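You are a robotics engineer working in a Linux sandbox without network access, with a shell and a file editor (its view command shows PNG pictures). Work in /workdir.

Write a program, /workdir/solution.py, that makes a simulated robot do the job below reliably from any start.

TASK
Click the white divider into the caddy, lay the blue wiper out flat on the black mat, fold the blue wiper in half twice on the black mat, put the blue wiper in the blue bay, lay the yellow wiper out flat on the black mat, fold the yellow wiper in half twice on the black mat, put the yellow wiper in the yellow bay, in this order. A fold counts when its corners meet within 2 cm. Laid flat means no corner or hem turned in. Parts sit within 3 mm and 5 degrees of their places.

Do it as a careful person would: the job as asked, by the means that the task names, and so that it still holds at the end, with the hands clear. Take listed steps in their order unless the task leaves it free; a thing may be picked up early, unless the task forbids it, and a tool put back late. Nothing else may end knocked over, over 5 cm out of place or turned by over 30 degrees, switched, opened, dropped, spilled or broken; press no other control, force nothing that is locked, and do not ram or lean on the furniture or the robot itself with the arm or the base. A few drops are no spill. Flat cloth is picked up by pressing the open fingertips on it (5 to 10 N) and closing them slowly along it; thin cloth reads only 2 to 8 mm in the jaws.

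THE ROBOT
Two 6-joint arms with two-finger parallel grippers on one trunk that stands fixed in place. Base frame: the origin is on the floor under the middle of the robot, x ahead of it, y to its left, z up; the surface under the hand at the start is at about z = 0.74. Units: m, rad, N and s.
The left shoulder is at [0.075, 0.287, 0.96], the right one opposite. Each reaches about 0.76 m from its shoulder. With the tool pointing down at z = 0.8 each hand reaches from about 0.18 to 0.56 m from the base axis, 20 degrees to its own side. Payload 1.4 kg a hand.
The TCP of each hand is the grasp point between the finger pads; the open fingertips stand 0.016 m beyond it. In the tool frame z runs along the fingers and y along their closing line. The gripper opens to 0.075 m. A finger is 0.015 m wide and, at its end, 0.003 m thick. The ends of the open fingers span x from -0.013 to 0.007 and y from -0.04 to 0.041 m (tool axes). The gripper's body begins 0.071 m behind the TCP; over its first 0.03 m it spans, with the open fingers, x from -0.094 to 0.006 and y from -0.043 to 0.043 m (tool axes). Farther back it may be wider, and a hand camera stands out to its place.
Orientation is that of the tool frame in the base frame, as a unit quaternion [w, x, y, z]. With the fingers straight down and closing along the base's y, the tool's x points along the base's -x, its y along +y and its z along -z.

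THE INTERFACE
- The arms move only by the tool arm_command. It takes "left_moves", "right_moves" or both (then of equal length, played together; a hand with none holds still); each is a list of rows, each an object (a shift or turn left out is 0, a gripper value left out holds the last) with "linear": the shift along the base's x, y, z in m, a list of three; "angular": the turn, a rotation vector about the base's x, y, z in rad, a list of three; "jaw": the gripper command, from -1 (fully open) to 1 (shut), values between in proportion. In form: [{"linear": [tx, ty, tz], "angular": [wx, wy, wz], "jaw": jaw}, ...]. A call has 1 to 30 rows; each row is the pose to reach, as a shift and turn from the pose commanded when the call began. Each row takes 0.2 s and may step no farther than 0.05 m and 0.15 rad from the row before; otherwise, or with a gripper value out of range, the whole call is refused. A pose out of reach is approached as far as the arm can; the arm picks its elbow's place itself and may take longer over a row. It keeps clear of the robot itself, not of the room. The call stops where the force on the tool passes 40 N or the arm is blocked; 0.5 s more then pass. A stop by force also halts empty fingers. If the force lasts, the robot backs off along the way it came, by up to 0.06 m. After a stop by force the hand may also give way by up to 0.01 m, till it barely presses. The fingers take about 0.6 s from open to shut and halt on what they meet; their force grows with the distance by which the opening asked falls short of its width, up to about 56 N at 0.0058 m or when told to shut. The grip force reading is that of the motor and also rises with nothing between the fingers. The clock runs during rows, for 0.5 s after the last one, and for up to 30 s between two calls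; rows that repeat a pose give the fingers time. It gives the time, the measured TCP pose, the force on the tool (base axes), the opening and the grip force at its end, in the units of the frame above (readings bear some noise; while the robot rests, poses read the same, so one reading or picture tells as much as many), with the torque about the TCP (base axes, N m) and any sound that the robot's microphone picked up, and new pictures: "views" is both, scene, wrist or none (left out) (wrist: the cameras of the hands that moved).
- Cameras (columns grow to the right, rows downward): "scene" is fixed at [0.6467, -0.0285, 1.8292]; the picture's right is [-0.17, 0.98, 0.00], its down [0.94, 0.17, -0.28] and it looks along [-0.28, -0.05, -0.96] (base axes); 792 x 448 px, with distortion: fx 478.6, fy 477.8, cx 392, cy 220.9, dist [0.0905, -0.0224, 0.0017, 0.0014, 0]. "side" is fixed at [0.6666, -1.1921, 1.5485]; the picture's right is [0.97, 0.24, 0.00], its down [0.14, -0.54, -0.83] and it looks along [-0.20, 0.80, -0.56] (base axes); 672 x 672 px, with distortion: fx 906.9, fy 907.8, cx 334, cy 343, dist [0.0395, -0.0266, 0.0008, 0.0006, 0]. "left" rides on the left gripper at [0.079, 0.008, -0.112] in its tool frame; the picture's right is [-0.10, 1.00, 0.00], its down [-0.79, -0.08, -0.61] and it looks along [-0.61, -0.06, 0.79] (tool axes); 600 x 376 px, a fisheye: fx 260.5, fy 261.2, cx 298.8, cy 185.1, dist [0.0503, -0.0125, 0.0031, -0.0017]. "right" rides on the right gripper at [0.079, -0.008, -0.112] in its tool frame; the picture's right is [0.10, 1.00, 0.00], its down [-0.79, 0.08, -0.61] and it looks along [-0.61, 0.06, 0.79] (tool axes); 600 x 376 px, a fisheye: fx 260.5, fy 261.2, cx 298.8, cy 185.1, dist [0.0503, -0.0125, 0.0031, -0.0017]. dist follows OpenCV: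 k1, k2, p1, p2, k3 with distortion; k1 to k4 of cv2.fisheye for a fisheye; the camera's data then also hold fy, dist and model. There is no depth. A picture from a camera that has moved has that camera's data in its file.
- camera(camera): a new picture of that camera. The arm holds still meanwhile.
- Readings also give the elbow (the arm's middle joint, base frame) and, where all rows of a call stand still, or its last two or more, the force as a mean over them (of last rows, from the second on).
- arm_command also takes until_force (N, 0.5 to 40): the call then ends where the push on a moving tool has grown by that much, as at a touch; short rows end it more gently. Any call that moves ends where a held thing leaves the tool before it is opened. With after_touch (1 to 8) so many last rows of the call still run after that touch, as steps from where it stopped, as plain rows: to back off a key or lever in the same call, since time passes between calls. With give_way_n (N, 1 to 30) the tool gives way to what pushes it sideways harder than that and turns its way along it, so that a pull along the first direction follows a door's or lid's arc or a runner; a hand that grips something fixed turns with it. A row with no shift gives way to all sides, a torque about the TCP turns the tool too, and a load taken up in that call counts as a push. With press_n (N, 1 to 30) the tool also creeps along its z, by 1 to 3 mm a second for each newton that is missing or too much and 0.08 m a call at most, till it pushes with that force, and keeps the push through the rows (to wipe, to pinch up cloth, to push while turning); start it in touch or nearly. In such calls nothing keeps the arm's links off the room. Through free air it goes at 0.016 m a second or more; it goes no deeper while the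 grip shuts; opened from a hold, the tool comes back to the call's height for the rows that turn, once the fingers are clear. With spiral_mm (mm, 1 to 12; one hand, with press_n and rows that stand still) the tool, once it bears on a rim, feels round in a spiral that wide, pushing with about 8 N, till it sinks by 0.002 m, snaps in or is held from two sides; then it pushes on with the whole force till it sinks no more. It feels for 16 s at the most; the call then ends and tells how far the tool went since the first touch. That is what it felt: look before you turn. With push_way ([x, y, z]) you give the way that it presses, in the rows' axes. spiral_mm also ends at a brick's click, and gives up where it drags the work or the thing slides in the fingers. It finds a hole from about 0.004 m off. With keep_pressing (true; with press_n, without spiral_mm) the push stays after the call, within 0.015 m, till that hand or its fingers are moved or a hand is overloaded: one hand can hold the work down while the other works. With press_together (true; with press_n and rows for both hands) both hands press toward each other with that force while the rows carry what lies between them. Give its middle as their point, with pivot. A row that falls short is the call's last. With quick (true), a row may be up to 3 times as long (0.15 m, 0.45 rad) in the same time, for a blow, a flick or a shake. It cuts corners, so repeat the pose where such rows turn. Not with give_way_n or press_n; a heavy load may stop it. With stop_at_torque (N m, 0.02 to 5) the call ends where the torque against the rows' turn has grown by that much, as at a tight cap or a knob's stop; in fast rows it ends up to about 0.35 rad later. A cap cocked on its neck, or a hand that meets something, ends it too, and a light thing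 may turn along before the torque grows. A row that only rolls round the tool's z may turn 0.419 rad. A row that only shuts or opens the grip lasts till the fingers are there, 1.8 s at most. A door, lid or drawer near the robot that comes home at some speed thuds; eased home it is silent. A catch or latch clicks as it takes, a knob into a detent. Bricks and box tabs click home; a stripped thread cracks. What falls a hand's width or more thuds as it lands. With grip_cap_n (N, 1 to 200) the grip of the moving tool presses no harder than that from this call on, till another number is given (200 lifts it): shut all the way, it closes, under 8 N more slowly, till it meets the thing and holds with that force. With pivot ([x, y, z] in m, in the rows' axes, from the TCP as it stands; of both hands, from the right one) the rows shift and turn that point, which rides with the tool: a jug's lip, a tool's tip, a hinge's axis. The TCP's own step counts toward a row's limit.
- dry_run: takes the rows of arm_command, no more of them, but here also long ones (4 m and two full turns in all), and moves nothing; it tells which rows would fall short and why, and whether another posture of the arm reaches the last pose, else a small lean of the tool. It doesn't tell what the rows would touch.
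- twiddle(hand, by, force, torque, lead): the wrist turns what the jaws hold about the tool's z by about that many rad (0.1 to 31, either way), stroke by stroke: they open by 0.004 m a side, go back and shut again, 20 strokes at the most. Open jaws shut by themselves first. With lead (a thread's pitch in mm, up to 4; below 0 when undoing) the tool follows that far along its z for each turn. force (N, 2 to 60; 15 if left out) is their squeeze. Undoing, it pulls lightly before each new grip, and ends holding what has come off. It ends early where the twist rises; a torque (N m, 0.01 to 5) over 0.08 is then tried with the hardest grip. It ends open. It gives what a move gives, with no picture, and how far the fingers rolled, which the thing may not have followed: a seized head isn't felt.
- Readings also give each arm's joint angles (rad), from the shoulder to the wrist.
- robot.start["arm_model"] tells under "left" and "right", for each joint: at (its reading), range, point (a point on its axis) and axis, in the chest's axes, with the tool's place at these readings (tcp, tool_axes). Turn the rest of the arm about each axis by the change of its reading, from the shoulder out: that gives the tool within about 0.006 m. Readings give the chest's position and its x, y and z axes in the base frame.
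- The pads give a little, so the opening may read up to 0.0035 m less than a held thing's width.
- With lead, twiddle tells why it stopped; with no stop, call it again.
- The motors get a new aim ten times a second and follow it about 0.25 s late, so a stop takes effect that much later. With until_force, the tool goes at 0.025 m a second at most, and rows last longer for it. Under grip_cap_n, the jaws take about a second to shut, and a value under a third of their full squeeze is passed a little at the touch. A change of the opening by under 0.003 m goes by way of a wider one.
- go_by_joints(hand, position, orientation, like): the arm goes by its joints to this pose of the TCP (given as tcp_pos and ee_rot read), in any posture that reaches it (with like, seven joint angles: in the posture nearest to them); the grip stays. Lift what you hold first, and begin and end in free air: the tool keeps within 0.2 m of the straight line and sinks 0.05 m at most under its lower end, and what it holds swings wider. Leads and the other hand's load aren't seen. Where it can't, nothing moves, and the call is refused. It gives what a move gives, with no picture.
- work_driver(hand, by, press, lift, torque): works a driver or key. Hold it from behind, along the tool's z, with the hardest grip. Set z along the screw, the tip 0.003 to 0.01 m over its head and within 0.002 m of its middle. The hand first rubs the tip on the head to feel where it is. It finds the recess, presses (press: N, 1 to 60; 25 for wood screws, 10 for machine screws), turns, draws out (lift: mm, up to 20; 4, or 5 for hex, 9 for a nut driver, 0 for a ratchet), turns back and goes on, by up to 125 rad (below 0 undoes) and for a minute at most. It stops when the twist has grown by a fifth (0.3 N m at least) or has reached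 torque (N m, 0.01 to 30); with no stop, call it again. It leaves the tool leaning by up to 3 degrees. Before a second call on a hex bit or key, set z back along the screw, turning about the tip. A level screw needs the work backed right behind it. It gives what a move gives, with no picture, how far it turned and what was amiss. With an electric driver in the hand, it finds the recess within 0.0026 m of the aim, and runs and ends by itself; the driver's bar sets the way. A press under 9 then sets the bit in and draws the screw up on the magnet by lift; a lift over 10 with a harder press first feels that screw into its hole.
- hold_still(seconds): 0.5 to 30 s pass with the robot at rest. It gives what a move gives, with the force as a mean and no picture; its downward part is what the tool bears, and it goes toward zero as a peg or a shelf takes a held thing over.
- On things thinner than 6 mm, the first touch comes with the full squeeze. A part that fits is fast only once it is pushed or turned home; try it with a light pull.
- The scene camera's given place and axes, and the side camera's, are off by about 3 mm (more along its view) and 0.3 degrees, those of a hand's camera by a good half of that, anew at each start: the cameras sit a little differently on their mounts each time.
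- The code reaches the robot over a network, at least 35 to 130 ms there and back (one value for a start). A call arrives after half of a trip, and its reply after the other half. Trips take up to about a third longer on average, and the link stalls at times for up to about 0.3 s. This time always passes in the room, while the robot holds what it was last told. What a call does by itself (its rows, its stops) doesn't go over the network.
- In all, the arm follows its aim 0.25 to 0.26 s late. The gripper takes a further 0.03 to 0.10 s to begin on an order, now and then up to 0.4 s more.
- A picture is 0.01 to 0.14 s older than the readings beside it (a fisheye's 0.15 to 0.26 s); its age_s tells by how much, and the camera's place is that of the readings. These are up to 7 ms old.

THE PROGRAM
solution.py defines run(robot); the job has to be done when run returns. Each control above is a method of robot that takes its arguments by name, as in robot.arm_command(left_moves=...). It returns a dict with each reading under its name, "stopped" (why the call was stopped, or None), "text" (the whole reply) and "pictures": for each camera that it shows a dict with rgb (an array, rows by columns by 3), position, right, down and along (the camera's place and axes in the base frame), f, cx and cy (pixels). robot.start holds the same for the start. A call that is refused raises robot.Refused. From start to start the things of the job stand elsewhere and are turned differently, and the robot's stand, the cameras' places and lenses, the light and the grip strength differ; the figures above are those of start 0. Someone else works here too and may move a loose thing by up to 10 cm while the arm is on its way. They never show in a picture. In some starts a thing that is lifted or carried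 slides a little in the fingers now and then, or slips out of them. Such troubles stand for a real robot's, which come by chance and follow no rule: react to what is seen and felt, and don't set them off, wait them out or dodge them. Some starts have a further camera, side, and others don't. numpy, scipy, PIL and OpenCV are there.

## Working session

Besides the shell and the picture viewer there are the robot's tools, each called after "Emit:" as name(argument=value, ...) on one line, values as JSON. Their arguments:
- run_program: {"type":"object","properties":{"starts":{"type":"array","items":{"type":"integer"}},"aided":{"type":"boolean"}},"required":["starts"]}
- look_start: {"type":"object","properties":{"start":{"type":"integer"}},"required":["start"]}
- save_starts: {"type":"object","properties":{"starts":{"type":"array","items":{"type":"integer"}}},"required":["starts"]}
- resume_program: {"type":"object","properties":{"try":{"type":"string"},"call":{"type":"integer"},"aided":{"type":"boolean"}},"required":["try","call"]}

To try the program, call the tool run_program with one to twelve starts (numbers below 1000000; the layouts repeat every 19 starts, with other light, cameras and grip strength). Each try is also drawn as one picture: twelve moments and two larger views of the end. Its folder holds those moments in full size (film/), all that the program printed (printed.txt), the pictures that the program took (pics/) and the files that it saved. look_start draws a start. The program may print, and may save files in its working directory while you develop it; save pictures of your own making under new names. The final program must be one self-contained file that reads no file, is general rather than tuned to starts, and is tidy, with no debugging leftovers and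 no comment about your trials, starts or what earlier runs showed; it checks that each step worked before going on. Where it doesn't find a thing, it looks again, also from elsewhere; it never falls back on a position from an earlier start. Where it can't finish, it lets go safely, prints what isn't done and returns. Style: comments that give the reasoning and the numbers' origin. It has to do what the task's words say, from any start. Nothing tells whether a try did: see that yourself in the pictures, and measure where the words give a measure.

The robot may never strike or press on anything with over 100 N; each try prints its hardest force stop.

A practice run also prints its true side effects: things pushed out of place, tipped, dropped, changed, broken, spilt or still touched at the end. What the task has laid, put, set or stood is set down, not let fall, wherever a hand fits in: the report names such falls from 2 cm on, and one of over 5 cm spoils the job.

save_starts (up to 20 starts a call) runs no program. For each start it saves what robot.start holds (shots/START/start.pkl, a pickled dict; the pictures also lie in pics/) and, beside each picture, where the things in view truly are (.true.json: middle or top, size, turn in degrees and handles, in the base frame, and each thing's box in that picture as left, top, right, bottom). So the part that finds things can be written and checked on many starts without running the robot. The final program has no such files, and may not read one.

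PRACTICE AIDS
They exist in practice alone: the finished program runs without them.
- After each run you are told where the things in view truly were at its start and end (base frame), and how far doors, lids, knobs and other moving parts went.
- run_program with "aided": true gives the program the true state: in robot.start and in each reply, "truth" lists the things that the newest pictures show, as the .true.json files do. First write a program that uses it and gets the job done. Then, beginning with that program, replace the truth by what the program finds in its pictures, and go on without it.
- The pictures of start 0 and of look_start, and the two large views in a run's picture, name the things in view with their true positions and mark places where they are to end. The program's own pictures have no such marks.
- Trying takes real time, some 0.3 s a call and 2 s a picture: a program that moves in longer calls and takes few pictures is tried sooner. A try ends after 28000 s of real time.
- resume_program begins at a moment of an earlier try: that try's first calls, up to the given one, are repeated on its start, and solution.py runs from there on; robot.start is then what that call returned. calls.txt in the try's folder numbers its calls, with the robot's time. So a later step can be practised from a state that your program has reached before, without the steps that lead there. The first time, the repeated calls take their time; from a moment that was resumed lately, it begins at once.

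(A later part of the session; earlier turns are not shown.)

```bash
cd /workdir; cat parts/75_flat.py
```

```text
class LayFlat(Handling):
    """Hang the wiper from the two ends of a hem, draw it out over the mat, and smooth it."""

    HEMS = ([2, 1], [3, 0])  # the far and the near one, by the left and right hand's corners
    DIAGONALS = ([2, 0], [3, 1])
    TUCK = 0.012  # blur takes 4 mm off a tip, and a bend of 50 degrees, as pressing leaves, 8 mm

    def __init__(self, work, colour):
        super().__init__(work, colour)
        self.place = None
        self.best_share = 0
        self.gripped = self.HEMS[0]
        self.tried = []  # outward headings of the hems that have been hung to no avail
        self.curled = None  # the hem that has to be drawn out next
        self.unrolled = self.oriented = False
        self.passes = self.rehangs = self.retouches = self.ironings = self.squarings = 0

    def run(self, rounds):
        for _ in rounds:
            quad = Quad(self.see())
            self.place = self.on_mat(BETWEEN_HANDS, WIPER_SIDE + 0.03, WIPER_SIDE + 0.01)
            print("TEST quad", round(self.outline.share, 3), (quad.sides * 1e3).round(), (quad.bluntness * 1e3).round(), round(quad.waviness * 1e3), round(quad.angle), round(quad.shear * 1e3), (quad.tucks * 1e3).round())
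            try:
                # A stroke would iron a large dog-ear in for good; hanging, it mostly falls open.
                if (self.outline.share < 0.85 or quad.waviness > 0.025
                        or (quad.bluntness.max() > 0.056 and self.rehangs < 2)):
                    self.spread()
                elif self.smooth(quad):
                    return
            except Trouble as trouble:
                print(f"Laying the {self.colour} wiper flat: {trouble}; trying again.")
                self.put_down()
        raise Trouble("it does not lie flat")

    def spread(self):
        """Hang it from the likeliest hem, or first tow that hem to where both hands reach it."""
        self.curled, self.unrolled, self.oriented = None, False, False
        self.retouches = self.ironings = self.squarings = 0
        self.rehangs += self.outline.share > 0.85
        if self.outline.share > self.best_share + 0.08:
            self.best_share, self.tried = self.outline.share, []
        options = []
        # A scoop takes all plies, so a wiper that lies doubled stays so however often it is hung.
        doubled = len(self.tried) >= 3 and self.outline.share < 0.6
        for doubt, first, second in [] if doubled else self.outline.hems()[:6]:
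            held, out = self.hem_grips(first, second), heading(second.tip - first.tip) - 90
            effort = 6 if not held else sum(grip.tilt + 80 - abs(yaw)
                                            for grip, yaw, _ in held.values()) / 70
            repeats = sum(abs(wrap(out - before)) < 45 for before in self.tried)
            options.append((doubt + effort + 7 * repeats, first, second, held, out))
        for _, first, second, held, out in sorted(options, key=lambda option: option[0]):
            if held:
                turned = self.hang(held) - out
            elif norm(self.outline.middle - self.place) < 0.1 and abs(wrap(out, 180)) > 30:
                turned = self.swivel(-wrap(out, 180))
            else:
                turned = self.tow(first, second)
            if turned is not None:
                self.tried = [before + turned for before in self.tried + [out] * bool(held)]
                break
        else:
            self.fetch()
        self.missed.clear()

    def fetch(self):
        """With no corner to be had, lift it by any fold and trail it across the mat."""
        outline, self.tried = self.outline, []
        name = min(HANDS, key=lambda name: norm(self.hand[name].base - outline.middle))
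        hand = self.hand[name]
        inner = outline.view.points[outline.depth > 0.5 * min(outline.depth.max(), 0.05)]
        spot = self.surface(inner[norm(inner - mix(self.place, hand.base, 0.3), axis=1).argmin()])
        print("TEST fetch", name, spot)
        self.pinch({name: hand.pose(spot, hand.bearing(spot), 10)})
        self.trail(name, 0.3)

    def smooth(self, quad):
        """Whether the opened wiper lies flat and square. If not, it gets the stroke it needs.

        The limits start near the camera's resolution and widen with each stroke that they cause.
        """
        bent = np.maximum(quad.tucks - 0.006, 0)  # this shortens a side too, but needs ironing
        short = WIPER_SIDE - (quad.sides + bent + np.roll(bent, -1)).min()
        slack = max(short, quad.waviness - 0.003) > 0.009 + 0.002 * (self.passes + self.rehangs)
        if self.unrolled and not slack:
            self.curled, self.unrolled = None, False
        self.retouches += self.unrolled
        if not self.curled and (slack or abs(quad.angle) > 10 or not self.lies_on_mat(quad)):
            self.passes, self.retouches = self.passes + 1, self.retouches + 1
            self.curled = self.HEMS[norm(quad.corners - self.place, axis=1).argmax() in (0, 3)]
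        if (self.retouches > 3 and slack) or (self.unrolled and short > 0.022):
            self.spread()
        elif self.curled:
            self.draw_out(quad)
        elif not self.oriented and self.orient(quad):
            self.curled = self.HEMS[0]  # turning leaves a ruck, which drawing it nearer takes out
        elif quad.tucks.max() > self.TUCK + 0.001 * self.ironings and self.ironings < 3:
            self.ironings += 1
            self.iron(quad, quad.tucks.argmax())
        elif abs(quad.shear - 0.004) > 0.006 + 0.002 * self.squarings and self.squarings < 3:
            self.squarings += 1
            self.square(quad, quad.shear - 0.004)  # 4 mm are due to the stiffer diagonal
        else:
            if quad.tucks.max() > 0.015:
                print(f"A corner of the {self.colour} wiper stays bent.")
            return True
        return False

    def draw_out(self, quad):
        """A hem that has been gripped tends to roll under. Stroked outward it would roll on, so
        the cloth is first drawn away from it, and it is drawn taut only if slack is left."""
        drawn = self.HEMS[1 - self.HEMS.index(self.curled)]
        away = unit(quad.middle - quad.corners[self.curled].mean(0))
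        beyond = (quad.middle - self.place) @ away
        if self.unrolled:
            # A pucker that has outlasted a stroke gets a wider one.
            width = WIPER_SIDE + 0.015 * (self.retouches - 1)
            square = rectangle(quad.middle, WIPER_SIDE, width, quad.angle)
            shift = (quad.corners - square)[drawn].mean(0) - max(0.006, beyond - 0.02) * away
            self.stroke(quad, self.curled, square + shift)
        else:
            middle = self.place + np.clip(beyond + 0.035, 0.01, 0.05) * away
            self.stroke(quad, drawn, rectangle(middle, WIPER_SIDE + 0.005, WIPER_SIDE + 0.005, 0))
        self.unrolled = not self.unrolled

    def orient(self, quad):
        """Give it a quarter turn if the folds need that, and tell whether they did.

        The cloth is stiffer along one diagonal, which therefore lies a little longer. The second
        fold keeps the plies in line best with that one ending at the far left.
        """
        self.oriented = True
        if quad.shear > 0.0007:
            return False
        self.swivel(100 if self.gripped == self.HEMS[0] else -100, 0.13, 0.005)
        self.gripped = [2, 3]  # on the left, they end under the other plies
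        return True

    def iron(self, quad, i):
        """Flatten a corner that stands up or is hooked under. Pressed from above, it would fold in.

        So one hand comes at it from inside, at half its height, which tips a standing one outward.
        The other draws the cloth away from it, while the first goes along and sinks onto it: the
        mat holds a hooked tip back and unrolls it. Then it is pressed, and the cloth drawn back.
        """
        ironing, drawing = HANDS if i in (2, 3) else HANDS[::-1]
        arms, inward = self.arms, -toward(quad.outs[i])
        spot = quad.unbent[i] + quad.tucks[i] * inward  # here the pads just cover the bend
        left_over = np.clip((self.place - quad.middle) @ inward - 0.01, -0.02, 0.03)
        # The first 25 mm of the drawing hand only take up the give of the arm and of the weave.
        lines = {ironing: spot + np.outer((0.025, 0.04, left_over), inward),
                 drawing: quad.corners[i - 2] + np.outer((-0.07, -0.045, -0.01), inward)}
        ways = {name: self.along(name, line) for name, line in lines.items()}
        print("TEST iron", i, round(quad.tucks[i] * 1e3))
        self.touch({name: way[0] for name, way in ways.items()}, 0.005, 5, hovering=ironing)
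        self.drag({drawing: ways[drawing][:2]})
        tip, turn = arms.commanded[ironing]
        arms.glide({ironing: (tip - 0.033 * inward, turn)}, speed=0.04)
        DEBUG("iron1", self, ironing)
        self.drag({ironing: ways[ironing][:2], drawing: ways[drawing][1:]}, speed=0.04)
        arms.stay([ironing], [None] * 8, press_n=8)
        DEBUG("iron2", self, ironing)
        arms.rise([drawing], HOVER)
        self.drag({ironing: ways[ironing][1:]})
        arms.rise([ironing], HOVER)

    def square(self, quad, shear):
        """The weave shears easily and stays so: stretch the shorter diagonal."""
        pair = self.DIAGONALS[int(shear > 0)]
        fixed = pair[pair[1] in self.gripped]
        # Some of it springs back, and an arm that draws inward falls short of its aim.
        extra = abs(shear) + (0.017 if fixed in self.HEMS[0] else 0.007)
        self.stroke(quad, pair, mix(quad.corners[fixed], quad.corners, 1 + extra / 2 / WIPER_SIDE))

    def stroke(self, quad, pair, goals):
        """Slide two corners to their goals; a curled one is pressed well behind its curl."""
        paths, marks = {}, {}
        for name, i in zip(HANDS, pair):
            curled = i in self.gripped or quad.bluntness[i] > 0.024 or quad.tucks[i] > self.TUCK
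            spot = quad.corners[i] - (0.045 if curled else 0.024) * toward(quad.outs[i])
            shift = at(goals[i] - quad.corners[i], 0)
            # Rubbing on the mat, the soft arm stays behind by up to a centimetre.
            shift += unit(shift) * min(0.003 + norm(shift), 0.01)
            paths[name] = self.along(name, [spot, spot + shift])
            marks[name] = quad.corners[i], quad.outs[i]
        print("TEST smooth", pair, ((goals - quad.corners)[pair, :2] * 1e3).round().tolist())
        self.slide(paths, marks=marks)

    def corner_grips(self, name, corner, tilts=(10, 20, 30)):
        """The scoops with which a hand can take a corner: over either edge, or over its tip.

        Rolled by 2 degrees, the sweeping finger stands a ply lower than the other. After a miss
        it stands lower still, and the bite is longer, so that the cloth buckles more readily.
        """
        misses = sum(norm(pin - corner.tip) < 0.06 for pin in self.missed)
        if misses >= 3:
            return
        for skew, aside in ((-45, -MARGIN), (0, 0), (45, MARGIN)):
            out, bite = corner.inward + 180 + skew, BITE + 0.008 * (misses + (skew == 0))
            pin = self.surface(corner.tip - toward(out) * bite + toward(out + 90) * aside)
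            sweep = pin + toward(out) * (bite + 0.02)
            if (self.bench.ground(sweep) < self.bench.ground(pin)
                    or self.other and norm(self.other.points - sweep, axis=1).min() < 0.01):
                continue  # the sweeping finger would catch on the mat's edge or the other wiper
            for yaw, least in itertools.product((wrap(out + 90), wrap(out - 90)), tilts):
                tilt = self.hand[name].least_tilt(pin + toward(out) * 0.033, yaw, least)
                if tilt is not None:
                    yield Scoop(pin, out, yaw, tilt, bite, 2 + 2 * misses)

    def hem_grips(self, first, second):
        """For each hand (scoop, yaw once spread, distance along the hem), or None."""
        ends = sorted([(first, first.inward - 45), (second, second.inward + 45)],
                      key=lambda end: -end[0].tip[1])
        if ends[0][0].tip[1] - ends[1][0].tip[1] < 0.1:
            return None
        options = [[(grip, wrap(grip.yaw - hem - 90 * SIDE[name]),
                     (grip.pin - corner.tip) @ toward(hem))
                    for grip in self.corner_grips(name, corner)
                    if -1 < wrap(grip.yaw - hem) * SIDE[name] < 91]
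                   for name, (corner, hem) in zip(HANDS, ends)]
        pairs = [pair for pair in itertools.product(*options)
                 if hands_apart(grip.shut for grip, _, _ in pair)]
        # Hands that face each other hold the cloth in its own plane, so it hangs without pleats.
        # A grip over the very tip comes last, since it may bend that tip for good.
        best = min(pairs, default=None, key=lambda pair: sum(
            grip.tilt + np.interp(abs(yaw), (0, 45, 90), (90, 120, 0)) for grip, yaw, _ in pair))
        return best and dict(zip(HANDS, best))

    def hang(self, held):
        """Lift it free and draw it out over the mat; gives the heading of the held hem's side."""
        grips = {name: grip for name, (grip, _, _) in held.items()}
        left, right = (grips[name].pin for name in HANDS)
        far = np.cross(left - right, self.outline.middle - right)[2] > 0
        way = toward(0 if far else 180)
        drop = WIPER_SIDE - 0.02  # what hangs below the fingertips
        end = self.place + way * (drop - WIPER_SIDE / 2 + 0.015)

        def path(*stations):
            return {name: [self.hand[name].leaning(
                end + toward(90 * SIDE[name]) * (WIPER_SIDE / 2 - used) - way * back + UP * height,
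                tool(yaw, 10)) for back, height in stations]
                for name, (_, yaw, used) in held.items()}

        print("TEST hang", [(round(yaw), round(grip.tilt)) for grip, yaw, _ in held.values()])
        self.scoop(grips)
        self.carry({name: self.hand[name].leaning(grip.pin + 0.05 * UP, grip.shut[1])
                    for name, grip in grips.items()}, speed=0.1)
        above = (end - self.outline.middle) @ way
        self.carry(path((above, 0.15), (above, drop + 0.03), (drop + 0.04, drop + 0.012)),
                   speed=0.1, rest=4)
        DEBUG("hung", self)
        self.carry(path((drop - 0.02, drop - 0.016), (0.03, 0.04), (0, RELEASE)), speed=0.08)
        self.let_go(HANDS)
        self.curled = self.gripped = self.HEMS[int(way[0] < 0)]
        return heading(way)

    def swivel(self, angle, radius=0.1, gap=0.03):
        """Turn it where it lies, pressing at the two ends of a line through its middle."""
        outline = self.outline
        inner = outline.view.points[outline.depth > 0.6 * min(outline.depth.max(), 0.04)]
        spots = [inner[norm(inner - outline.middle - side * radius * toward(90 - angle / 2),
                            axis=1).argmin()] for side in (1, -1)]
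        print("TEST swivel", round(angle))
        self.turn(outline.middle, self.place, spots, angle, gap)
        return angle

    def tow(self, first, second):
        """Tow it by one corner, so that the hem trails across the mat between the hands.

        Gives the angle by which that has turned it, or None if neither corner is within reach.
        """
        options, middle = [], self.outline.middle
        goals = TopView.grid(self.place - 0.15, self.place + 0.151, MAT_Z, 0.03).reshape(-1, 3)
        for (corner, other), name in itertools.product(((first, second), (second, first)), HANDS):
            # The middle follows like a trailer, whose angle to the course dies away on a tractrix.
            pull, length = heading(corner.tip - middle), norm(corner.tip - middle) + 0.03
            askew = wrap(heading((goals - corner.tip).T) - pull)
            turns = askew - 2 * np.degrees(np.arctan(np.tan(np.radians(askew / 2)) * np.exp(
                -norm(goals - corner.tip, axis=1) / length)))
            ends = goals - [length * toward(pull + turn) for turn in turns]
            # In degrees by which the hem ends askew; 2 mm off the place count as one.
            costs = (np.abs(wrap(heading(corner.tip - other.tip) + turns - 90, 180))
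                     + 500 * norm(ends - self.place, axis=1) + 2 * np.maximum(abs(askew) - 60, 0))
            for grip in self.corner_grips(name, corner, (10,)):
                for i in np.argsort(costs)[:25]:
                    tilt = self.hand[name].least_tilt(goals[i], grip.yaw + turns[i])
                    if tilt is not None:
                        skew = abs(wrap(grip.out - corner.inward - 180))
                        options.append((costs[i] + grip.tilt + (tilt - skew) / 2, name, grip,
                                        goals[i], turns[i]))
                        break
        if not options:
            return None
        _, name, grip, goal, turn = min(options, key=lambda option: option[0])
        print("TEST tow", name, round(grip.yaw), round(grip.tilt), goal[:2], round(turn))
        self.scoop({name: grip})
        self.carry({name: [self.hand[name].pose(mix(grip.pin, goal, share ** 2) + 0.02 * UP,
                                                grip.yaw + share * turn)
                           for share in np.linspace(0, 1, 4)]}, speed=0.1)
        self.let_go([name])
        return turn
```

```bash
cd /workdir; cat parts/70_handling.py parts/80_fold.py
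```

```text
# ----------------------------------------------------------------------------------------------
# Handling cloth with the fingertips.
# ----------------------------------------------------------------------------------------------

PINCH = 0.04  # the least opening that gathers a ridge tall enough to hold
MARGIN = 0.016  # nearer to a hem, a closing finger slides off it
HOVER = 0.07  # from here a hand's camera sees both the cloth and enough landmarks
BITE = 0.028  # of a hem, this much makes a loop that holds, yet springs flat when let go
RELEASE = 0.028  # let go this high, a held hem has room to uncurl; the rest lies already
BETWEEN_HANDS = np.array([0.435, -0.03, MAT_Z])  # here they can face each other clear of the trunk


class Scoop:
    """A grip on an edge: one finger pins the cloth, the other sweeps the edge up against it."""

    def __init__(self, pin, out, yaw, tilt, bite, roll):
        self.pin, self.out, self.yaw, self.tilt = pin, out, yaw, tilt
        self.gap = bite + 0.012
        self.shut = pin, tool(yaw, tilt)
        self.open = pin + toward(out) * self.gap / 2, lean(self.shut[1], out, roll)


class Handling:
    """The moves from which a wiper's steps are made."""

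    def __init__(self, work, colour):
        self.work, self.arms, self.bench, self.colour = work, work.arms, work.bench, colour
        self.hand = work.arms.hand
        self.outline = self.other = self.doubted = None
        self.missed = []  # where scoops have come up empty

    def see(self):
        for cam in self.work.viewpoints("left"):
            self.outline = Outline.find(cam, self.bench, self.colour)
            self.other = Outline.find(cam, self.bench, "yellow") if self.colour == "blue" else None
            if self.outline:
                return self.outline
        raise Trouble("it is nowhere to be seen")

    def on_mat(self, wish, length, width):
        """The place nearest to wish for a piece this size: on the mat, clear of the other wiper."""
        places = TopView.grid(wish - [0.005, 0.25, 0], wish + 0.25, MAT_Z, 0.005).reshape(-1, 3)
        corners = places[:, None] + rectangle(np.zeros(3), length, width, 0)
        lack = np.maximum(0.02 - depth_inside(self.bench.mat_outline, corners).min(1), 0)
        if self.other:
            apart = np.abs(self.other.points[::4, :2] - places[:, None, :2])
            lack += 0.5 * np.maximum(0.04 - (apart - (length / 2, width / 2)).max(-1).min(-1), 0)
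        return places[np.argmin(norm(places - wish, axis=1) + 6 * lack)]

    def lies_on_mat(self, quad):
        return depth_inside(self.bench.mat_outline, quad.corners).min() > 0.002

    def surface(self, point):
        return at(point, self.bench.ground(point) + PLY / 2)

    def still_there(self, cam, point):
        """Whether a hand's camera shows the cloth round a point as the outline has it."""
        view = TopView(cam, point - 0.04, point + 0.04, self.outline.view.z, 0.001)
        expected = sample(self.outline.mask.astype(np.float32), self.outline.view.cell(view.points))
        _, found = hue(view, self.colour)  # in the hand's shadow it falls to a third
        missing, extra = (morph(wrong & view.seen, cv2.MORPH_OPEN, 3).sum() / (view.seen.sum() + 1)
                          for wrong in ((found < 0.2) & (expected > 0.5),
                                        (found > 0.6) & (expected < 0.5)))
        print("TEST still", round(missing, 2), round(extra, 2))
        # Seen aslant, a heap also covers ground behind it. If the next overview shows the wiper
        # where it was, the alarm is not believed again.
        unmoved = self.doubted is not None and norm(self.doubted - self.outline.middle) < 0.004
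        if unmoved or (missing < 0.1 and extra < 0.2):
            return True
        self.doubted = self.outline.middle
        return False

    def touch(self, poses, gap, force, marks=(), hovering=None):
        """Set the open fingertips on the cloth and press; a hovering hand stops 1 cm over it.

        Where marks gives a hand a corner and its heading, the hand keeps its distance from that
        corner as its own camera shows it, which is three times as sharp as the scene camera.
        """
        arms, poses = self.arms, dict(poses)
        over = {name: self.hand[name].leaning(tip + HOVER * UP, turn)
                for name, (tip, turn) in poses.items()}
        need(arms.travel(over, gap=gap, views="wrist"), "a hand could not get there")
        for name, (tip, turn) in poses.items():
            cam = arms.look(name)
            need(self.outline is None or self.still_there(cam, tip), "it has been moved")
            if name in marks:
                offs = [at(corner_in(cam, self.colour, corner, out) - corner, 0)
                        for corner, out in listed(marks[name])]
                DEBUG("mark", self, cam, name, listed(marks[name]), offs)
                poses[name] = tip + np.clip(offs, -0.012, 0.012).mean(0), turn
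        down = {name: [self.hand[name].leaning(tip + (z + 0.003 * (name == hovering)) * UP, turn)
                       for z in (0.02, 0.014, 0.008)] for name, (tip, turn) in poses.items()}
        if not arms.move(down, speed=0.06):
            self.missed += [tip for tip, _ in poses.values()]
            raise Trouble("a hand was blocked")
        arms.stay([name for name in poses if name != hovering], [None] * 6, press_n=force)

    def pinch(self, poses, marks=()):
        """Gather a ridge of flat cloth, pressing with the 5 to 10 N that the task advises."""
        self.touch(poses, PINCH, 7, marks)
        DEBUG("pinching", self, poses)
        self.arms.stay(poses, [PINCH * 2 / 3, PINCH / 3, 0, 0], press_n=7)
        self.tighten(poses)
        DEBUG("pinched", self, poses)
        self.check_grip(poses)

    def scoop(self, grips):
        arms, rows = self.arms, {}
        self.touch({name: grip.open for name, grip in grips.items()},
                   {name: grip.gap for name, grip in grips.items()}, 8)
        DEBUG("pressed", self, grips)
        for name, grip in grips.items():
            tip, turn = arms.commanded[name]
            # The hand follows by nearly half the closing, so that the pinning finger stays put.
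            rows[name] = [(tip - toward(grip.out) * 0.45 * (grip.gap - gap), turn, gap)
                          for gap in (*np.linspace(grip.gap, 0, 6)[1:], 0)]
        arms.play(rows, press_n=8)
        self.tighten(grips)
        DEBUG("scooped", self, grips)
        self.missed += [grip.pin for name, grip in grips.items() if not self.holds(name)]
        self.check_grip(grips)

    def tighten(self, names):
        """Fingers that rub on the mat may halt early, too weak to hold: they shut once more."""
        halted = [name for name in names if self.arms.squeeze(name) < 14]
        if halted and not self.arms.stay(halted, [max(map(self.arms.gap, halted)) + 0.004, 0, 0]):
            self.arms.stay(halted, [0, 0])  # a call that is cut short leaves them open

    def holds(self, name):
        """Shut on a ridge of cloth the jaws read 2 mm, and under 0.5 mm on nothing."""
        return self.arms.gap(name) > 0.0005

    def check_grip(self, names):
        need(all(map(self.holds, names)), "it is not in the fingers")

    def carry(self, ways, **options):
        need(self.arms.move(ways, **options), "a hand could not go on")
        self.check_grip(ways)

    def let_go(self, names, gap=0.05):
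        self.arms.stay(names, [gap / 2, gap, gap])
        self.arms.rise(names, 0.05)

    def withdraw(self, name):
        """Draw leaning fingers back along themselves, so that they lift no cloth."""
        tip, turn = self.arms.commanded[name]
        self.arms.glide({name: (tip - turn.apply([0, 0, 0.07]), turn)}, speed=0.06)

    def put_down(self):
        """Lower whatever a hand still holds to the bench, and free the hands."""
        arms = self.arms
        poses = {name: arms.where(name) for name in HANDS}
        busy = [name for name in HANDS if norm(poses[name][0] - PARKED[name][0]) > 0.05]
        holding = [name for name in busy if arms.gap(name) < 0.02
                   and poses[name][0][2] > TABLE_Z + 0.03]
        if holding:
            shift = self.bench.mat[0] - 0.07 - np.mean([poses[name][0][0] for name in holding])
            arms.move({name: self.hand[name].leaning(at(tip + [shift, 0, 0], MAT_Z + 0.015),
                                                     tool(tool_angles(turn)[0], 15))
                       for name, (tip, turn) in poses.items() if name in holding}, speed=0.1)
        shut = [name for name in busy if arms.gap(name) < 0.02]
        if shut and not holding:
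            arms.rise(shut, 0.02)  # opened while they press, the fingers would ruck the cloth
        if shut:
            arms.stay(shut, [0.02, 0.04, 0.04])
        if busy:
            arms.rise(busy, HOVER)

    def trail(self, name, drop):
        """Lift what one hand holds till it hangs free, and lay it out toward that hand's side."""
        hand, middle = self.hand[name], self.on_mat(BETWEEN_HANDS, WIPER_SIDE, WIPER_SIDE)

        def path(*stations):
            places = [middle + [0, aside * SIDE[name], height] for aside, height in stations]
            return {name: [hand.pose(place, hand.bearing(place), 10) for place in places]}

        self.arms.rise([name], 0.06)
        self.carry(path((-0.03, 0.2), (-0.1, drop + 0.02)), rest=5)
        DEBUG("shaken", self)
        self.carry(path((-0.08, drop - 0.08), (0.13, 0.04), (0.16, RELEASE)), speed=0.1)
        self.let_go([name])

    def drag(self, ways, speed=0.05):
        """Push pressed cloth along: it clings to the pads more than to the mat."""
        sunk = {name: (self.arms.where(name)[0] - way[0][0]) * UP for name, way in ways.items()}
        self.arms.move({name: [(tip + sunk[name], turn) for tip, turn in way[1:]]
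                        for name, way in ways.items()}, speed=speed, press_n=3, rest=1)

    def slide(self, ways, gap=0.005, marks=()):
        self.touch({name: way[0] for name, way in ways.items()}, gap, 5, marks)
        self.drag(ways)
        self.arms.rise(ways, HOVER)

    def along(self, name, path):
        """Poses for sliding along a path, with the hand as it points from its shoulder."""
        yaw = self.hand[name].bearing(np.mean(path, 0))
        # The camera stands 10 cm behind the fingertips: near the trunk it is turned aside.
        aside = np.degrees(np.arccos(np.clip((np.min(path, 0)[0] - CLEAR_OF_TRUNK) / 0.1, 0, 1)))
        if abs(yaw) < aside:
            yaw = aside * SIDE[name] * (1 if yaw * SIDE[name] > 15 else -1)
        return [self.hand[name].pose(self.surface(place), yaw, 10) for place in path]

    def turn(self, middle, goal, spots, angle, gap=0.03):
        """Slide the whole wiper round by angle and its middle to goal, with a hand on each spot.

        Spread fingers pass the turn on best. But side by side the wrists need 15 cm, so on
        spots closer than that they lean apart, and then only shut fingers both touch.
        """
        angle, ways = angle + np.clip(angle, -3, 3), {}  # the cloth stays 3 degrees behind
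        close = norm(spots[0] - spots[1]) < 0.15
        for name, spot in zip(HANDS, spots):
            hand, shares = self.hand[name], np.linspace(0, 1, 7)
            path = [self.surface(mix(middle, goal, share) + spun(spot - middle, share * angle))
                    for share in shares]
            yaw, roll = (0, 12 * SIDE[name]) if close else (hand.bearing(np.mean(path, 0)), 0)
            ways[name] = [hand.leaning(place, tool(yaw + (share - 0.5) * angle, 10, roll))
                          for place, share in zip(path, shares)]
        self.slide(ways, 0.005 if close else gap)


class Fold(Handling):
    """Both folds, from one grip on the middles of the side hems.

    Lifted by these, the wiper's halves hang equally long and are drawn out on the mat as a strip.
    Then one hand lets go, and the other swings its end of the crease half a turn round the
    wiper's middle: that half of the strip rolls over like a cone and trails onto the other.
    So no finger comes near the corners, where a grip would shift the plies and curl them for good.
    """

    STUB = PINCH / 2 - 0.004  # how far the pinched ridge reaches beyond the fingertips' place

    def run(self, leeway):
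        tips = self.double(Quad(self.see()))
        self.swing(tips["right"], tips["left"], self.aim(tips["right"], leeway))
        self.check(leeway)

    def grip(self, name, place, angle=0.0):
        """The pose for a side hem, with the right wrist wound up for the swing that follows."""
        hand = self.hand[name]
        if name == "left":
            return hand.leaning(place, tool(angle - 90, 15))
        twist = np.clip(angle - 90 - hand.bearing(place), -108, 108)  # upright, it rolls farther
        return hand.leaning(place, tool(hand.bearing(place) + twist, -5))

    def double(self, quad):
        """The first fold. The right hand keeps its grip; gives where both held the crease."""
        DEBUG("flat", self, quad)
        crease = self.on_mat(BETWEEN_HANDS - [0.015, 0, 0], WIPER_SIDE / 2, WIPER_SIDE)
        crease[0] -= WIPER_SIDE / 4 - 0.01
        ends = {"left": [2, 3], "right": [0, 1]}
        middles = {name: quad.corners[ends[name]].mean(0) for name in HANDS}
        across = unit(middles["left"] - middles["right"])
        self.pinch({name: self.grip(name, self.surface(middle - SIDE[name] * MARGIN * across),
                                    heading(across) - 90) for name, middle in middles.items()},
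                   {name: [(quad.corners[i], quad.outs[i]) for i in ends[name]] for name in HANDS})
        # The hands part by 4 mm each, which keeps the crease taut against the arms' give.
        aside, drop = WIPER_SIDE / 2 - MARGIN + 0.004, WIPER_SIDE / 2 - 0.01

        def path(*stations):
            return {name: [self.grip(name, crease + [ahead, SIDE[name] * aside, height])
                           for ahead, height in stations] for name in HANDS}

        self.arms.rise(HANDS, 0.06, speed=0.08)
        self.carry(path((drop - 0.03, drop + 0.025), (drop + 0.12, drop + 0.02)), speed=0.08,
                   rest=4)
        DEBUG("hung1", self)
        self.carry(path((drop + 0.04, drop - 0.012), (drop - 0.02, drop - 0.04), (0.02, 0.014),
                        (0, 0.007)), speed=0.07, views="wrist")
        tips = {name: self.arms.look(name)["hand"][0] for name in HANDS}
        self.let_go(["left"], 0.035)
        self.work.park(["left"], views="scene")
        return tips

    def aim(self, held, leeway):
        """Check the first fold; gives where the held end has to go for the far corners to meet."""
        outline = Outline.find(self.arms.picture("scene"), self.bench, self.colour)
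        hidden = held - [self.STUB, MARGIN, 0]  # the corner under the hand
        quad = Quad(need(outline, "it is out of sight").hull(hidden))
        print("TEST strip", round(outline.share, 2), (quad.sides * 1e3).round(), (quad.bluntness * 1e3).round())
        right, left = quad.corners[1:3]
        if abs(quad.sides[0] - quad.sides[2]) > 0.015:  # the hand hides that whole end
            right = left + WIPER_SIDE * unit(hidden - quad.corners[3])
        need(norm(left - right) < WIPER_SIDE + 0.02 + leeway
             and quad.bluntness[2] < 0.03 + 2 * leeway, "the corners of the first fold do not meet")
        ahead = heading(left - right) - 90
        # Any slack between fingers and corner is partly drawn out by the swing.
        length = mix((right - held) @ toward(ahead), WIPER_SIDE / 2 - self.STUB, 0.5)
        DEBUG("aim", self, right, left)
        DEBUG("fold1", self, "right")
        # The outline is that of the outer ply, and blurred: the tips lie some 5 mm inside it.
        return left - spun([length + 0.005, MARGIN - 0.003, 0], ahead)

    def swing(self, start, end, goal):
        """The second fold: the right hand goes from start round to end, and comes down at goal.

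        It stays so low that the far corners trail on the mat, and leans the way they trail. It
        sinks only in the last degrees, since the upper half drags the lower one once it lies on it.
        """
        arms, hand = self.arms, self.hand["right"]
        ahead = heading(end - start) - 90
        radius = norm(end - start) / 2 - 0.004  # a little slack, lest it drag the other half
        middle, first_yaw = at((start + end) / 2, MAT_Z), tool_angles(arms.where("right")[1])[0]

        def pose(angle, shift=0.0):
            height = np.interp(angle, [0, 20, 174, 180], [0.01, 0.05, 0.05, 0.018])
            out = np.sqrt(radius ** 2 - (height - 0.01) ** 2)
            place = (middle - self.STUB * toward(ahead) + shift
                     + spun([self.STUB * toward(angle)[0], -out, height], ahead + angle))
            yaw, tilt = mix(first_yaw, ahead + 90, angle / 180), mix(-5, 0, angle / 180)
            return hand.leaning(place, lean(tool(yaw, tilt), yaw + 90, 42 * min(angle / 90, 1)))

        self.carry({"right": [pose(angle) for angle in range(0, 136, 15)]}, speed=0.06,
                   views="wrist")
        arms.look("right")  # the readings' error has changed with the wrist's half turn
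        shift = np.clip(at(goal - pose(180)[0], 0), -0.03, 0.03)
        print("TEST shift", (shift * 1e3).round())
        # Across, one ply that stands out misleads the aim, so the crease's end counts as much.
        shift[1] = mix(shift[1], 0.01, 0.5)
        DEBUG("swung", self, goal)
        self.carry({"right": [pose(angle, shift) for angle in (150, 162, 174, 180)]}, speed=0.05,
                   rest=2)
        DEBUG("down", self, "right")
        arms.stay(["right"], [0.012, 0.024, 0.024])
        self.withdraw("right")

    def check(self, leeway):
        """Only plies that stand out show from above, so the limits are under the task's 2 cm."""
        quad = Quad(self.see())
        DEBUG("fold2", self, quad)
        sides = quad.sides - [0, 0, 0.005, 0]  # the ridge that was held lengthens the left one
        need(sides.max() < WIPER_SIDE / 2 + 0.012 + leeway
             and quad.bluntness[2] < 0.026 + 2 * leeway and quad.waviness < 0.005 + leeway / 2
             and self.outline.share > 0.23, "its corners do not meet")
```

```bash
cd /workdir; cat parts/85_stow.py parts/60_outline.py; cat inst.py build.py
```

```text
class ShakeOut(Handling):
    """Undo a poor fold: hung from a corner of its top ply, the wiper falls open."""

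    def run(self):
        hand, quad = self.hand["left"], Quad(self.see())
        if self.outline.share > 0.7:
            return
        corner = quad.corners[2]  # after either fold, the far left one is the cloth's own
        spot = corner + 0.05 * unit(quad.middle - corner)
        self.pinch({"left": hand.pose(self.surface(spot) + PLY * UP, hand.bearing(spot), 10)})
        self.trail("left", WIPER_SIDE * 2 ** 0.5 - 0.05)


class Stow(Handling):
    """Tow the folded wiper by its second crease over the caddy's wall: so it cannot fall open.

    Any grip from above holds only the upper plies, which then run ahead of the rest. So the
    left hand arches the crease, and the right one takes it from the side, one finger under it.
    """

    ROLL = 58  # of the right hand: any flatter, and its body would meet the mat
    HOLD = 0.027  # how far it reaches in over the crease
    GAP = 0.045  # so far open, its upper finger passes over the arch

    def __init__(self, work, colour):
        super().__init__(work, colour)
        self.crease = -90  # the heading in which the second crease lies from the wiper's middle
        self.bay = self.way = None

    def run(self):
        bench = self.bench
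        for _ in range(10):
            cam = self.work.overview()
            bench.find_caddy(cam)
            self.bay, self.way = bench.bay(self.colour), wrap(bench.caddy_angle, 180) - 90
            self.outline, overhang = Outline.find(cam, bench, self.colour), self.overhang(cam)
            DEBUG("stow", self, cam, overhang)
            if not overhang and not self.outline:
                return bench.empty_bays.remove(self.colour)
            try:
                if overhang:
                    self.free(overhang)
                elif self.line_up(Quad(self.outline)):
                    self.take(Quad(self.outline))
                    self.tow()
            except Trouble as trouble:
                print(f"Putting the {self.colour} wiper away: {trouble}; trying again.")
                self.put_down()
        raise Trouble("it is not inside its bay")

    def overhang(self, cam):
        """How far the cloth reaches back over the wall that it is towed across, or 0."""
        view = TopView(cam, self.bay - 0.25, self.bay + 0.25, CADDY_RIM_Z, 0.002)
        points = view.points[morph(cloth_mask(view, self.colour), cv2.MORPH_OPEN, 2)]
        back = (self.bay - points) @ toward(self.way) - CADDY_SIZE[1] / 2
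        return back.max() if np.sum((back > 0.004) & (back < 0.01)) > 5 else 0

    def free(self, overhang):
        """Slide cloth that lies across the wall off it, to the side on which most of it lies."""
        wall, inside = -CADDY_SIZE[1] / 2, WIPER_SIDE / 2 - overhang
        stroke = (wall + inside - 0.04, 0.05) if inside > 0.06 else (wall - overhang + 0.02, -0.26)
        self.outline = None
        self.slide({"right": self.along("right", self.bay + np.outer(stroke, toward(self.way)))})

    def line_up(self, quad):
        """Whether it lies before its bay with the crease ahead. If not, it is slid there."""
        self.crease += wrap(quad.angle - self.crease, 90)
        self.crease = self.way + wrap(self.crease - self.way)
        wall = self.bay - CADDY_SIZE[1] / 2 * toward(self.way)
        # Both hands have to reach it, and the right one needs 15 cm between crease and wall.
        y = np.clip(quad.middle[1], max(-0.02, wall[1] + 0.24), 0.1)
        leeway = 0.45 * (y - wall[1])  # the tow can make up for this much, and for 32 degrees
        place = np.array([np.clip(np.clip(quad.middle[0], wall[0] - leeway, wall[0] + leeway),
                                  0.34, 0.46), y, MAT_Z])
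        angle = wrap(heading(wall - place) - self.crease)
        print("TEST stage", round(angle), quad.middle - place)
        if abs(angle) < 32 and norm(quad.middle - place) < 0.035:
            return True
        if quad.middle[1] < -0.12:  # out of the left hand's reach: draw it back by its tail
            tail = 0.04 * unit(place - quad.middle)
            self.slide({"right": self.along("right", [quad.middle + tail, place + tail])})
        else:
            spots = quad.middle + np.outer([0.065, -0.065], toward(90 - angle / 2))
            self.turn(quad.middle, place, spots, angle)
            self.crease += angle
        return False

    def take(self, quad):
        arms, out = self.arms, toward(self.crease)
        edge = at(quad.corners[np.argsort(quad.corners @ out)[2:]].mean(0), MAT_Z)
        arching = [OPEN, 0.068, 0.061, 0.055]  # that raises the lowest ply by about 15 mm
        self.touch({"left": self.hand["left"].leaning(edge - self.HOLD * out + 3 * PLY * UP,
                                                      tool(self.crease, 32))}, OPEN, 7)
        arms.stay(["left"], arching[1:] + arching[-1:], press_n=7)
        under = self.reach_under(edge, out)
        DEBUG("under", self)
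        if not under:
            self.withdraw("right")
        arms.stay(["left"], arching[-2::-1] + [OPEN], press_n=7)
        need(under, "the finger did not get under it")
        tip, turn = arms.commanded["right"]  # as the jaws shut, the lower finger is to stay put
        arms.play({"right": [(tip - turn.apply([0, (self.GAP - gap) / 2, 0]), turn, gap)
                             for gap in (*np.linspace(self.GAP, 0, 7)[1:], 0, 0)]})
        self.withdraw("left")
        self.work.park(["left"])
        DEBUG("scooped", self, ["right"])
        print("TEST hold", (arms.where("right")[0] - edge) * 1e3)
        self.check_grip(["right"])

    def reach_under(self, edge, out):
        """Feel for the mat with the lower finger, then slide it in just clear, lest it dig in."""
        arms = self.arms
        _, turn = self.hand["right"].leaning(edge + 0.04 * (out + UP),
                                             tool(self.crease + 90, 0, -self.ROLL))
        start = edge + 0.03 * out + turn.apply([0, self.GAP / 2, 0])
        if not arms.travel({"right": self.hand["right"].leaning(start + 0.05 * (out + UP), turn)},
                           gap=self.GAP, views="wrist"):
            return False
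        arms.look("right")
        if not arms.move({"right": [(start + height * UP, turn) for height in (0.023, 0.009)]},
                         speed=0.06):
            return False
        arms.stay(["right"], [None] * 6, press_n=2)
        tip, turn = arms.commanded["right"]
        inward = at(start - (0.028 + self.HOLD) * out - arms.where("right")[0], 0)
        return arms.glide({"right": [(tip + 0.004 * UP + way, turn) for way in (0, inward)]},
                          speed=0.03, rest=1)

    def tow(self):
        arms, bench, way = self.arms, self.bench, toward(self.way)

        def pose(place, height, roll, crease=self.way):
            return self.hand["right"].leaning(at(place, CADDY_FLOOR_Z + height),
                                              tool(crease + 90, 0, -roll))

        # It swings round behind the hand like a trailer, on a Bezier curve that leaves along the
        # crease's heading and ends square to the wall.
        held, gate = arms.where("right")[0], self.bay - 0.15 * way
        reach = norm(gate - held) / 3
        knots = np.array([held, held + reach * toward(self.crease), gate - reach * way, gate])
        curve = [pose([(1 - t) ** 3, 3 * t * (1 - t) ** 2, 3 * t * t * (1 - t), t ** 3] @ knots,
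                      0.03 + 0.03 * t ** 3, mix(self.ROLL, 50, t), mix(self.crease, self.way, t))
                 for t in np.linspace(0, 1, 8)]
        self.carry({"right": curve + [pose(gate + 0.04 * way, 0.07, 50)]}, speed=0.06,
                   views="wrist")
        self.crease = self.way
        cam = arms.look("right")
        _, _, fitted = fit_level(cam, bench.caddy_landmarks(cam["position"]), bench.caddy)
        print("TEST caddy", len(fitted))
        DEBUG("wall", self)
        # Over the wall, the hand rights itself, so that the crease can go nearly to the far wall.
        stations = [(-0.03, 0.07, 40), (0.03, 0.045, 20), (0.056, 0.025, 20)]
        if len(fitted) < 20:  # of some 80 points: the caddy has been moved, so it is set down here
            stations = [(-0.11, 0.07, 20), (-0.11, 0.025, 20)]
        self.carry({"right": [pose(self.bay + ahead * way, *rest) for ahead, *rest in stations]},
                   speed=0.06, rest=2)
        DEBUG("in", self)
        arms.stay(["right"], [0.008, 0.016, 0.016])
        self.withdraw("right")


# ----------------------------------------------------------------------------------------------
# The job.
# ----------------------------------------------------------------------------------------------

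def fold_neatly(work, colour):
    rounds = iter(range(45))  # four times what a heap needs: a tow, two hangs and some strokes
    # Each new fold wears the corners, so the limits widen from 12 mm toward the task's 2 cm.
    for leeway in (0, 0.003, 0.006, 0.006):
        LayFlat(work, colour).run(rounds)
        try:
            return Fold(work, colour).run(leeway)
        except Trouble as trouble:
            print(f"Folding the {colour} wiper: {trouble}; starting over.")
        shake = ShakeOut(work, colour)
        for _ in range(3):
            shake.put_down()
            try:
                shake.run()
                break
            except Trouble as trouble:
                print(f"Unfolding the {colour} wiper: {trouble}.")
        shake.put_down()
    raise Trouble("its corners do not meet")


def run(robot):
    steps = [("click the divider in", lambda: DividerStep(work).run())]
    for colour in BAYS:
        steps += [(f"lay out and fold the {colour} wiper", lambda c=colour: fold_neatly(work, c)),
                  (f"put the {colour} wiper in its bay", lambda c=colour: Stow(work, c).run())]
    work = None
    try:
        work = Workplace(robot)
        while steps:
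            steps[0][1]()
            print("Done:", steps.pop(0)[0])
    except (Trouble, robot.Refused) as trouble:
        print(f"Giving up: {trouble}. Not done: {'; '.join(name for name, _ in steps)}.")
        if work:
            Handling(work, None).put_down()
            work.park()
# ----------------------------------------------------------------------------------------------
# Seeing a wiper: a square of stiffish cloth, known by its colour and read by its outline.
# ----------------------------------------------------------------------------------------------

WIPER_SIDE, PLY = 0.285, 0.0025


def hue(view, colour):
    """How much of the colour each point has: in grey levels, and as 1 for cloth, 0 for the mat."""
    red, _, blue = np.moveaxis(cv2.GaussianBlur(view.rgb, (0, 0), 1), -1, 0)
    tint, usual = (blue - red, 0.44) if colour == "blue" else (red - blue, 0.66)
    return tint, tint / (blue + red + 20) / usual


def cloth_mask(view, colour):
    """Where a top view shows the colour, with the border halfway through the lens's blur."""
    tint, share = hue(view, colour)
    rough, blur = share > 0.57, round(0.003 / view.pitch)
    border = morph(rough, cv2.MORPH_GRADIENT, blur)
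    full = cv2.dilate(tint, np.ones((2 * blur + 5,) * 2))
    return np.where(border, tint > 0.45 * full, rough) & view.seen


class Corner:
    """A corner of an outline, with the directions in which its two edges leave it."""

    def __init__(self, points, index):
        # The edges are read from 6 to 24 mm off the corner, where the lens has not rounded them.
        edges = [points[(index + s * np.arange(3, 13)) % len(points)] for s in (1, -1)]
        self.ahead, self.back = (unit(np.polyfit(np.arange(10), e, 1)[0]) for e in edges)
        self.index, self.tip = index, points[index]
        self.angle = (heading(self.back) - heading(self.ahead)) % 360
        self.inward = heading(self.ahead) + self.angle / 2
        normals = np.cross(UP, [self.ahead, self.back])
        offsets = [(e - self.tip) @ n for e, n in zip(edges, normals)]
        beyond = np.linalg.lstsq(normals, np.mean(offsets, 1), rcond=0.2)[0]
        self.tip = self.tip + beyond
        # A corner of the cloth itself is square and pointed; the end of a pleat is round.
        self.doubt = (((self.angle - 90) / 22) ** 2 + (max(norm(beyond) - 0.002, 0) / 0.003) ** 2
                      + (np.std(offsets, 1).max() / 0.0008) ** 2)


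class Outline:
    """What shows of a wiper from above."""

    STEP = 0.002

    def __init__(self, view, mask):
        self.view, self.mask = view, mask
        self.share = mask.sum() * (view.pitch / WIPER_SIDE) ** 2  # 1 when it lies flat
        self.middle = view.points[mask].mean(0)
        self.depth = cv2.distanceTransform(mask.astype(np.uint8), cv2.DIST_L2, 5) * view.pitch
        contours, _ = cv2.findContours(mask.astype(np.uint8), cv2.RETR_EXTERNAL,
                                       cv2.CHAIN_APPROX_NONE)
        ring = gaussian_filter1d(view.place(max(contours, key=len)), 1.5, axis=0, mode="wrap")
        way = np.cumsum(norm(ring - np.roll(ring, 1, axis=0), axis=1))
        self.points = np.column_stack([np.interp(np.arange(0, way[-1], self.STEP), way, axis,
                                                 period=way[-1]) for axis in ring.T])
        ahead, back = (np.roll(self.points, s, axis=0) - self.points for s in (-8, 8))
        self.bend = wrap(heading(ahead.T) - heading(-back.T))  # anticlockwise: above 0 if convex
        peaks = (self.bend == maximum_filter1d(self.bend, 15, mode="wrap")) & (self.bend > 35)
        self.corners = [Corner(self.points, index) for index in np.flatnonzero(peaks)]

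    @classmethod
    def find(cls, cam, bench, colour):
        """The wiper-sized patch of the colour nearest to the mat, outside the caddy, or None."""
        low, high = BENCH_LOW, BENCH_HIGH
        for pitch in (0.003, 0.001):
            view = TopView(cam, low, high, MAT_Z + PLY, pitch)
            mask = cloth_mask(view, colour) & (depth_inside(bench.caddy_outline(), view.points) < 0)
            _, labels = cv2.connectedComponents(morph(mask, cv2.MORPH_OPEN, 2).astype(np.uint8))
            shares = np.bincount(labels.ravel())[1:] * (pitch / WIPER_SIDE) ** 2
            sized = 1 + np.flatnonzero((shares > 0.08) & (shares < 1.2))
            distances = [norm(view.points[labels == label].mean(0) - bench.mat) for label in sized]
            if min(distances, default=1) > 0.6:  # beyond that, it is somebody else's cloth
                return None
            patch = labels == sized[np.argmin(distances)]
            low, high = view.points[patch].min(0) - 0.06, view.points[patch].max(0) + 0.06
        return cls(view, binary_fill_holes(patch))

    def hull(self, point):
        """The convex outline round this one and a further point."""
        cells = self.view.cell(np.vstack([self.points, point])).round().astype(np.int32)
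        mask = cv2.fillConvexPoly(np.zeros(self.mask.shape, np.uint8), cv2.convexHull(cells), 1)
        return Outline(self.view, mask > 0)

    def hems(self):
        """(doubt, corner, next corner) for stretches that may be a whole hem, likeliest first."""
        found = []
        for first, second in itertools.permutations(self.corners, 2):
            steps = (second.index - first.index) % len(self.points)
            short = WIPER_SIDE - steps * self.STEP  # waves take up some of its length
            if -0.03 < short < 0.15:
                bend = np.roll(self.bend, -first.index)[10:steps - 9]
                kinks = (min(bend.min(), 0) / 30) ** 2 + (max(bend.max(), 0) / 60) ** 2
                found.append((first.doubt + second.doubt + kinks + (short / 0.06) ** 2,
                              first, second))
        return sorted(found, key=lambda hem: hem[0])


class Quad:
    """The four-cornered figure that a spread or folded wiper's outline makes.

    Its corners run anticlockwise: near right, far right, far left, near left.
    """

    def __init__(self, outline):
        points = outline.points
        middle, size, angle = cv2.minAreaRect(points[:, :2].astype(np.float32))
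        corners = np.roll(rectangle(at(middle, points[0, 2]), *size, angle),
                          round(angle / 90), axis=0)
        for _ in range(2):
            corners = np.array([meeting(points, corner, corners[[i - 1, i - 3]] - corner,
                                        (0.022, 0.07))  # far enough off to skip a turned-in tip
                                for i, corner in enumerate(corners)])
        self.corners, self.middle = corners, corners.mean(0)
        edges = np.roll(corners, -1, axis=0) - corners
        self.sides = norm(edges, axis=1)
        self.angle = np.average(wrap(heading(edges.T) - [0, 90, 180, 270]), weights=self.sides)
        apart = norm(points[:, None] - corners, axis=-1)
        self.outs = self.angle + np.array([-135, -45, 45, 135])
        outs = np.array([toward(out) for out in self.outs])
        reach, aside = points @ outs.T, points @ np.cross(UP, outs).T
        self.shear = (np.ptp(reach[:, 0]) - np.ptp(reach[:, 1])) / 2 ** 0.5  # by the diagonals
        # The outline's width 5 mm short of each tip: 15 mm with blur, twice that if turned in.
        self.bluntness = np.ma.array(aside, mask=reach < reach.max(0) - 0.005).ptp(0).filled()
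        # A bent corner falls short of where the middle parts of its two hems would meet.
        self.unbent = [meeting(points, corner, corners[[i - 1, i - 3]] - corner, (0.06, 0.2))
                       for i, corner in enumerate(corners)]
        self.tucks = (self.unbent * outs).sum(1) - reach.max(0)
        self.waviness = np.abs(depth_inside(corners, points[apart.min(1) > 0.025])).max(initial=0)


def meeting(points, corner, ways, span):
    """Where two edges meet that leave about corner in these directions, read over span from it."""
    normals, offsets = [], []
    for along in map(unit, ways):
        across = np.cross(UP, along)
        s, t = (points - corner) @ along, (points - corner) @ across
        near = (s > span[0]) & (s < span[1]) & (np.abs(t) < 0.8 * s)
        slope, offset = np.polyfit(s[near], t[near], 1) if near.sum() > 9 else (0, 0)
        normals.append(across - np.clip(slope, -0.5, 0.5) * along)
        offsets.append(offset)
    return corner + np.linalg.lstsq(normals, offsets, rcond=None)[0]


def corner_in(cam, colour, guess, out):
    """The tip of the cloth's corner that points in the heading out, within 6 cm of guess."""
    view = TopView(cam, guess - 0.06, guess + 0.06, MAT_Z + PLY, 0.001)
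    _, share = hue(view, colour)  # in a hand's shadow it falls to a third
    points = view.points[morph((share > 0.33) & view.seen, cv2.MORPH_OPEN, 1)]
    need(len(points) > 100, "it has been moved")
    return points[np.argsort(points @ toward(out))[-3:]].mean(0)


"""Self-contained solution.py with the logging layer inlined."""
import glob,sys,re
s=''.join(open(f).read() for f in sorted(glob.glob('/workdir/parts/*.py')))
d=''.join(l for l in open('/workdir/dev.py') if not l.startswith('for _f in'))
open('/workdir/solution.py','w').write(s+'\n'+d+'\nP["cap"]=%s\nrun=guard(whole)\n'%sys.argv[1])
"""Concatenate the parts into a self-contained solution.py."""
import glob,re,sys
s=''.join(open(f).read() for f in sorted(glob.glob('/workdir/parts/*.py')))
s=''.join(l for l in s.splitlines(True) if not re.match(r'\s*(print\("TEST|DEBUG\()',l))
s=re.sub(r'\n{4,}','\n\n\n',s).rstrip()+'\n'
open('/workdir/solution.py','w').write(s); compile(s,'s','exec'); print(len(s.splitlines()),'lines; long:',sum(len(l)>100 for l in s.splitlines()))
```

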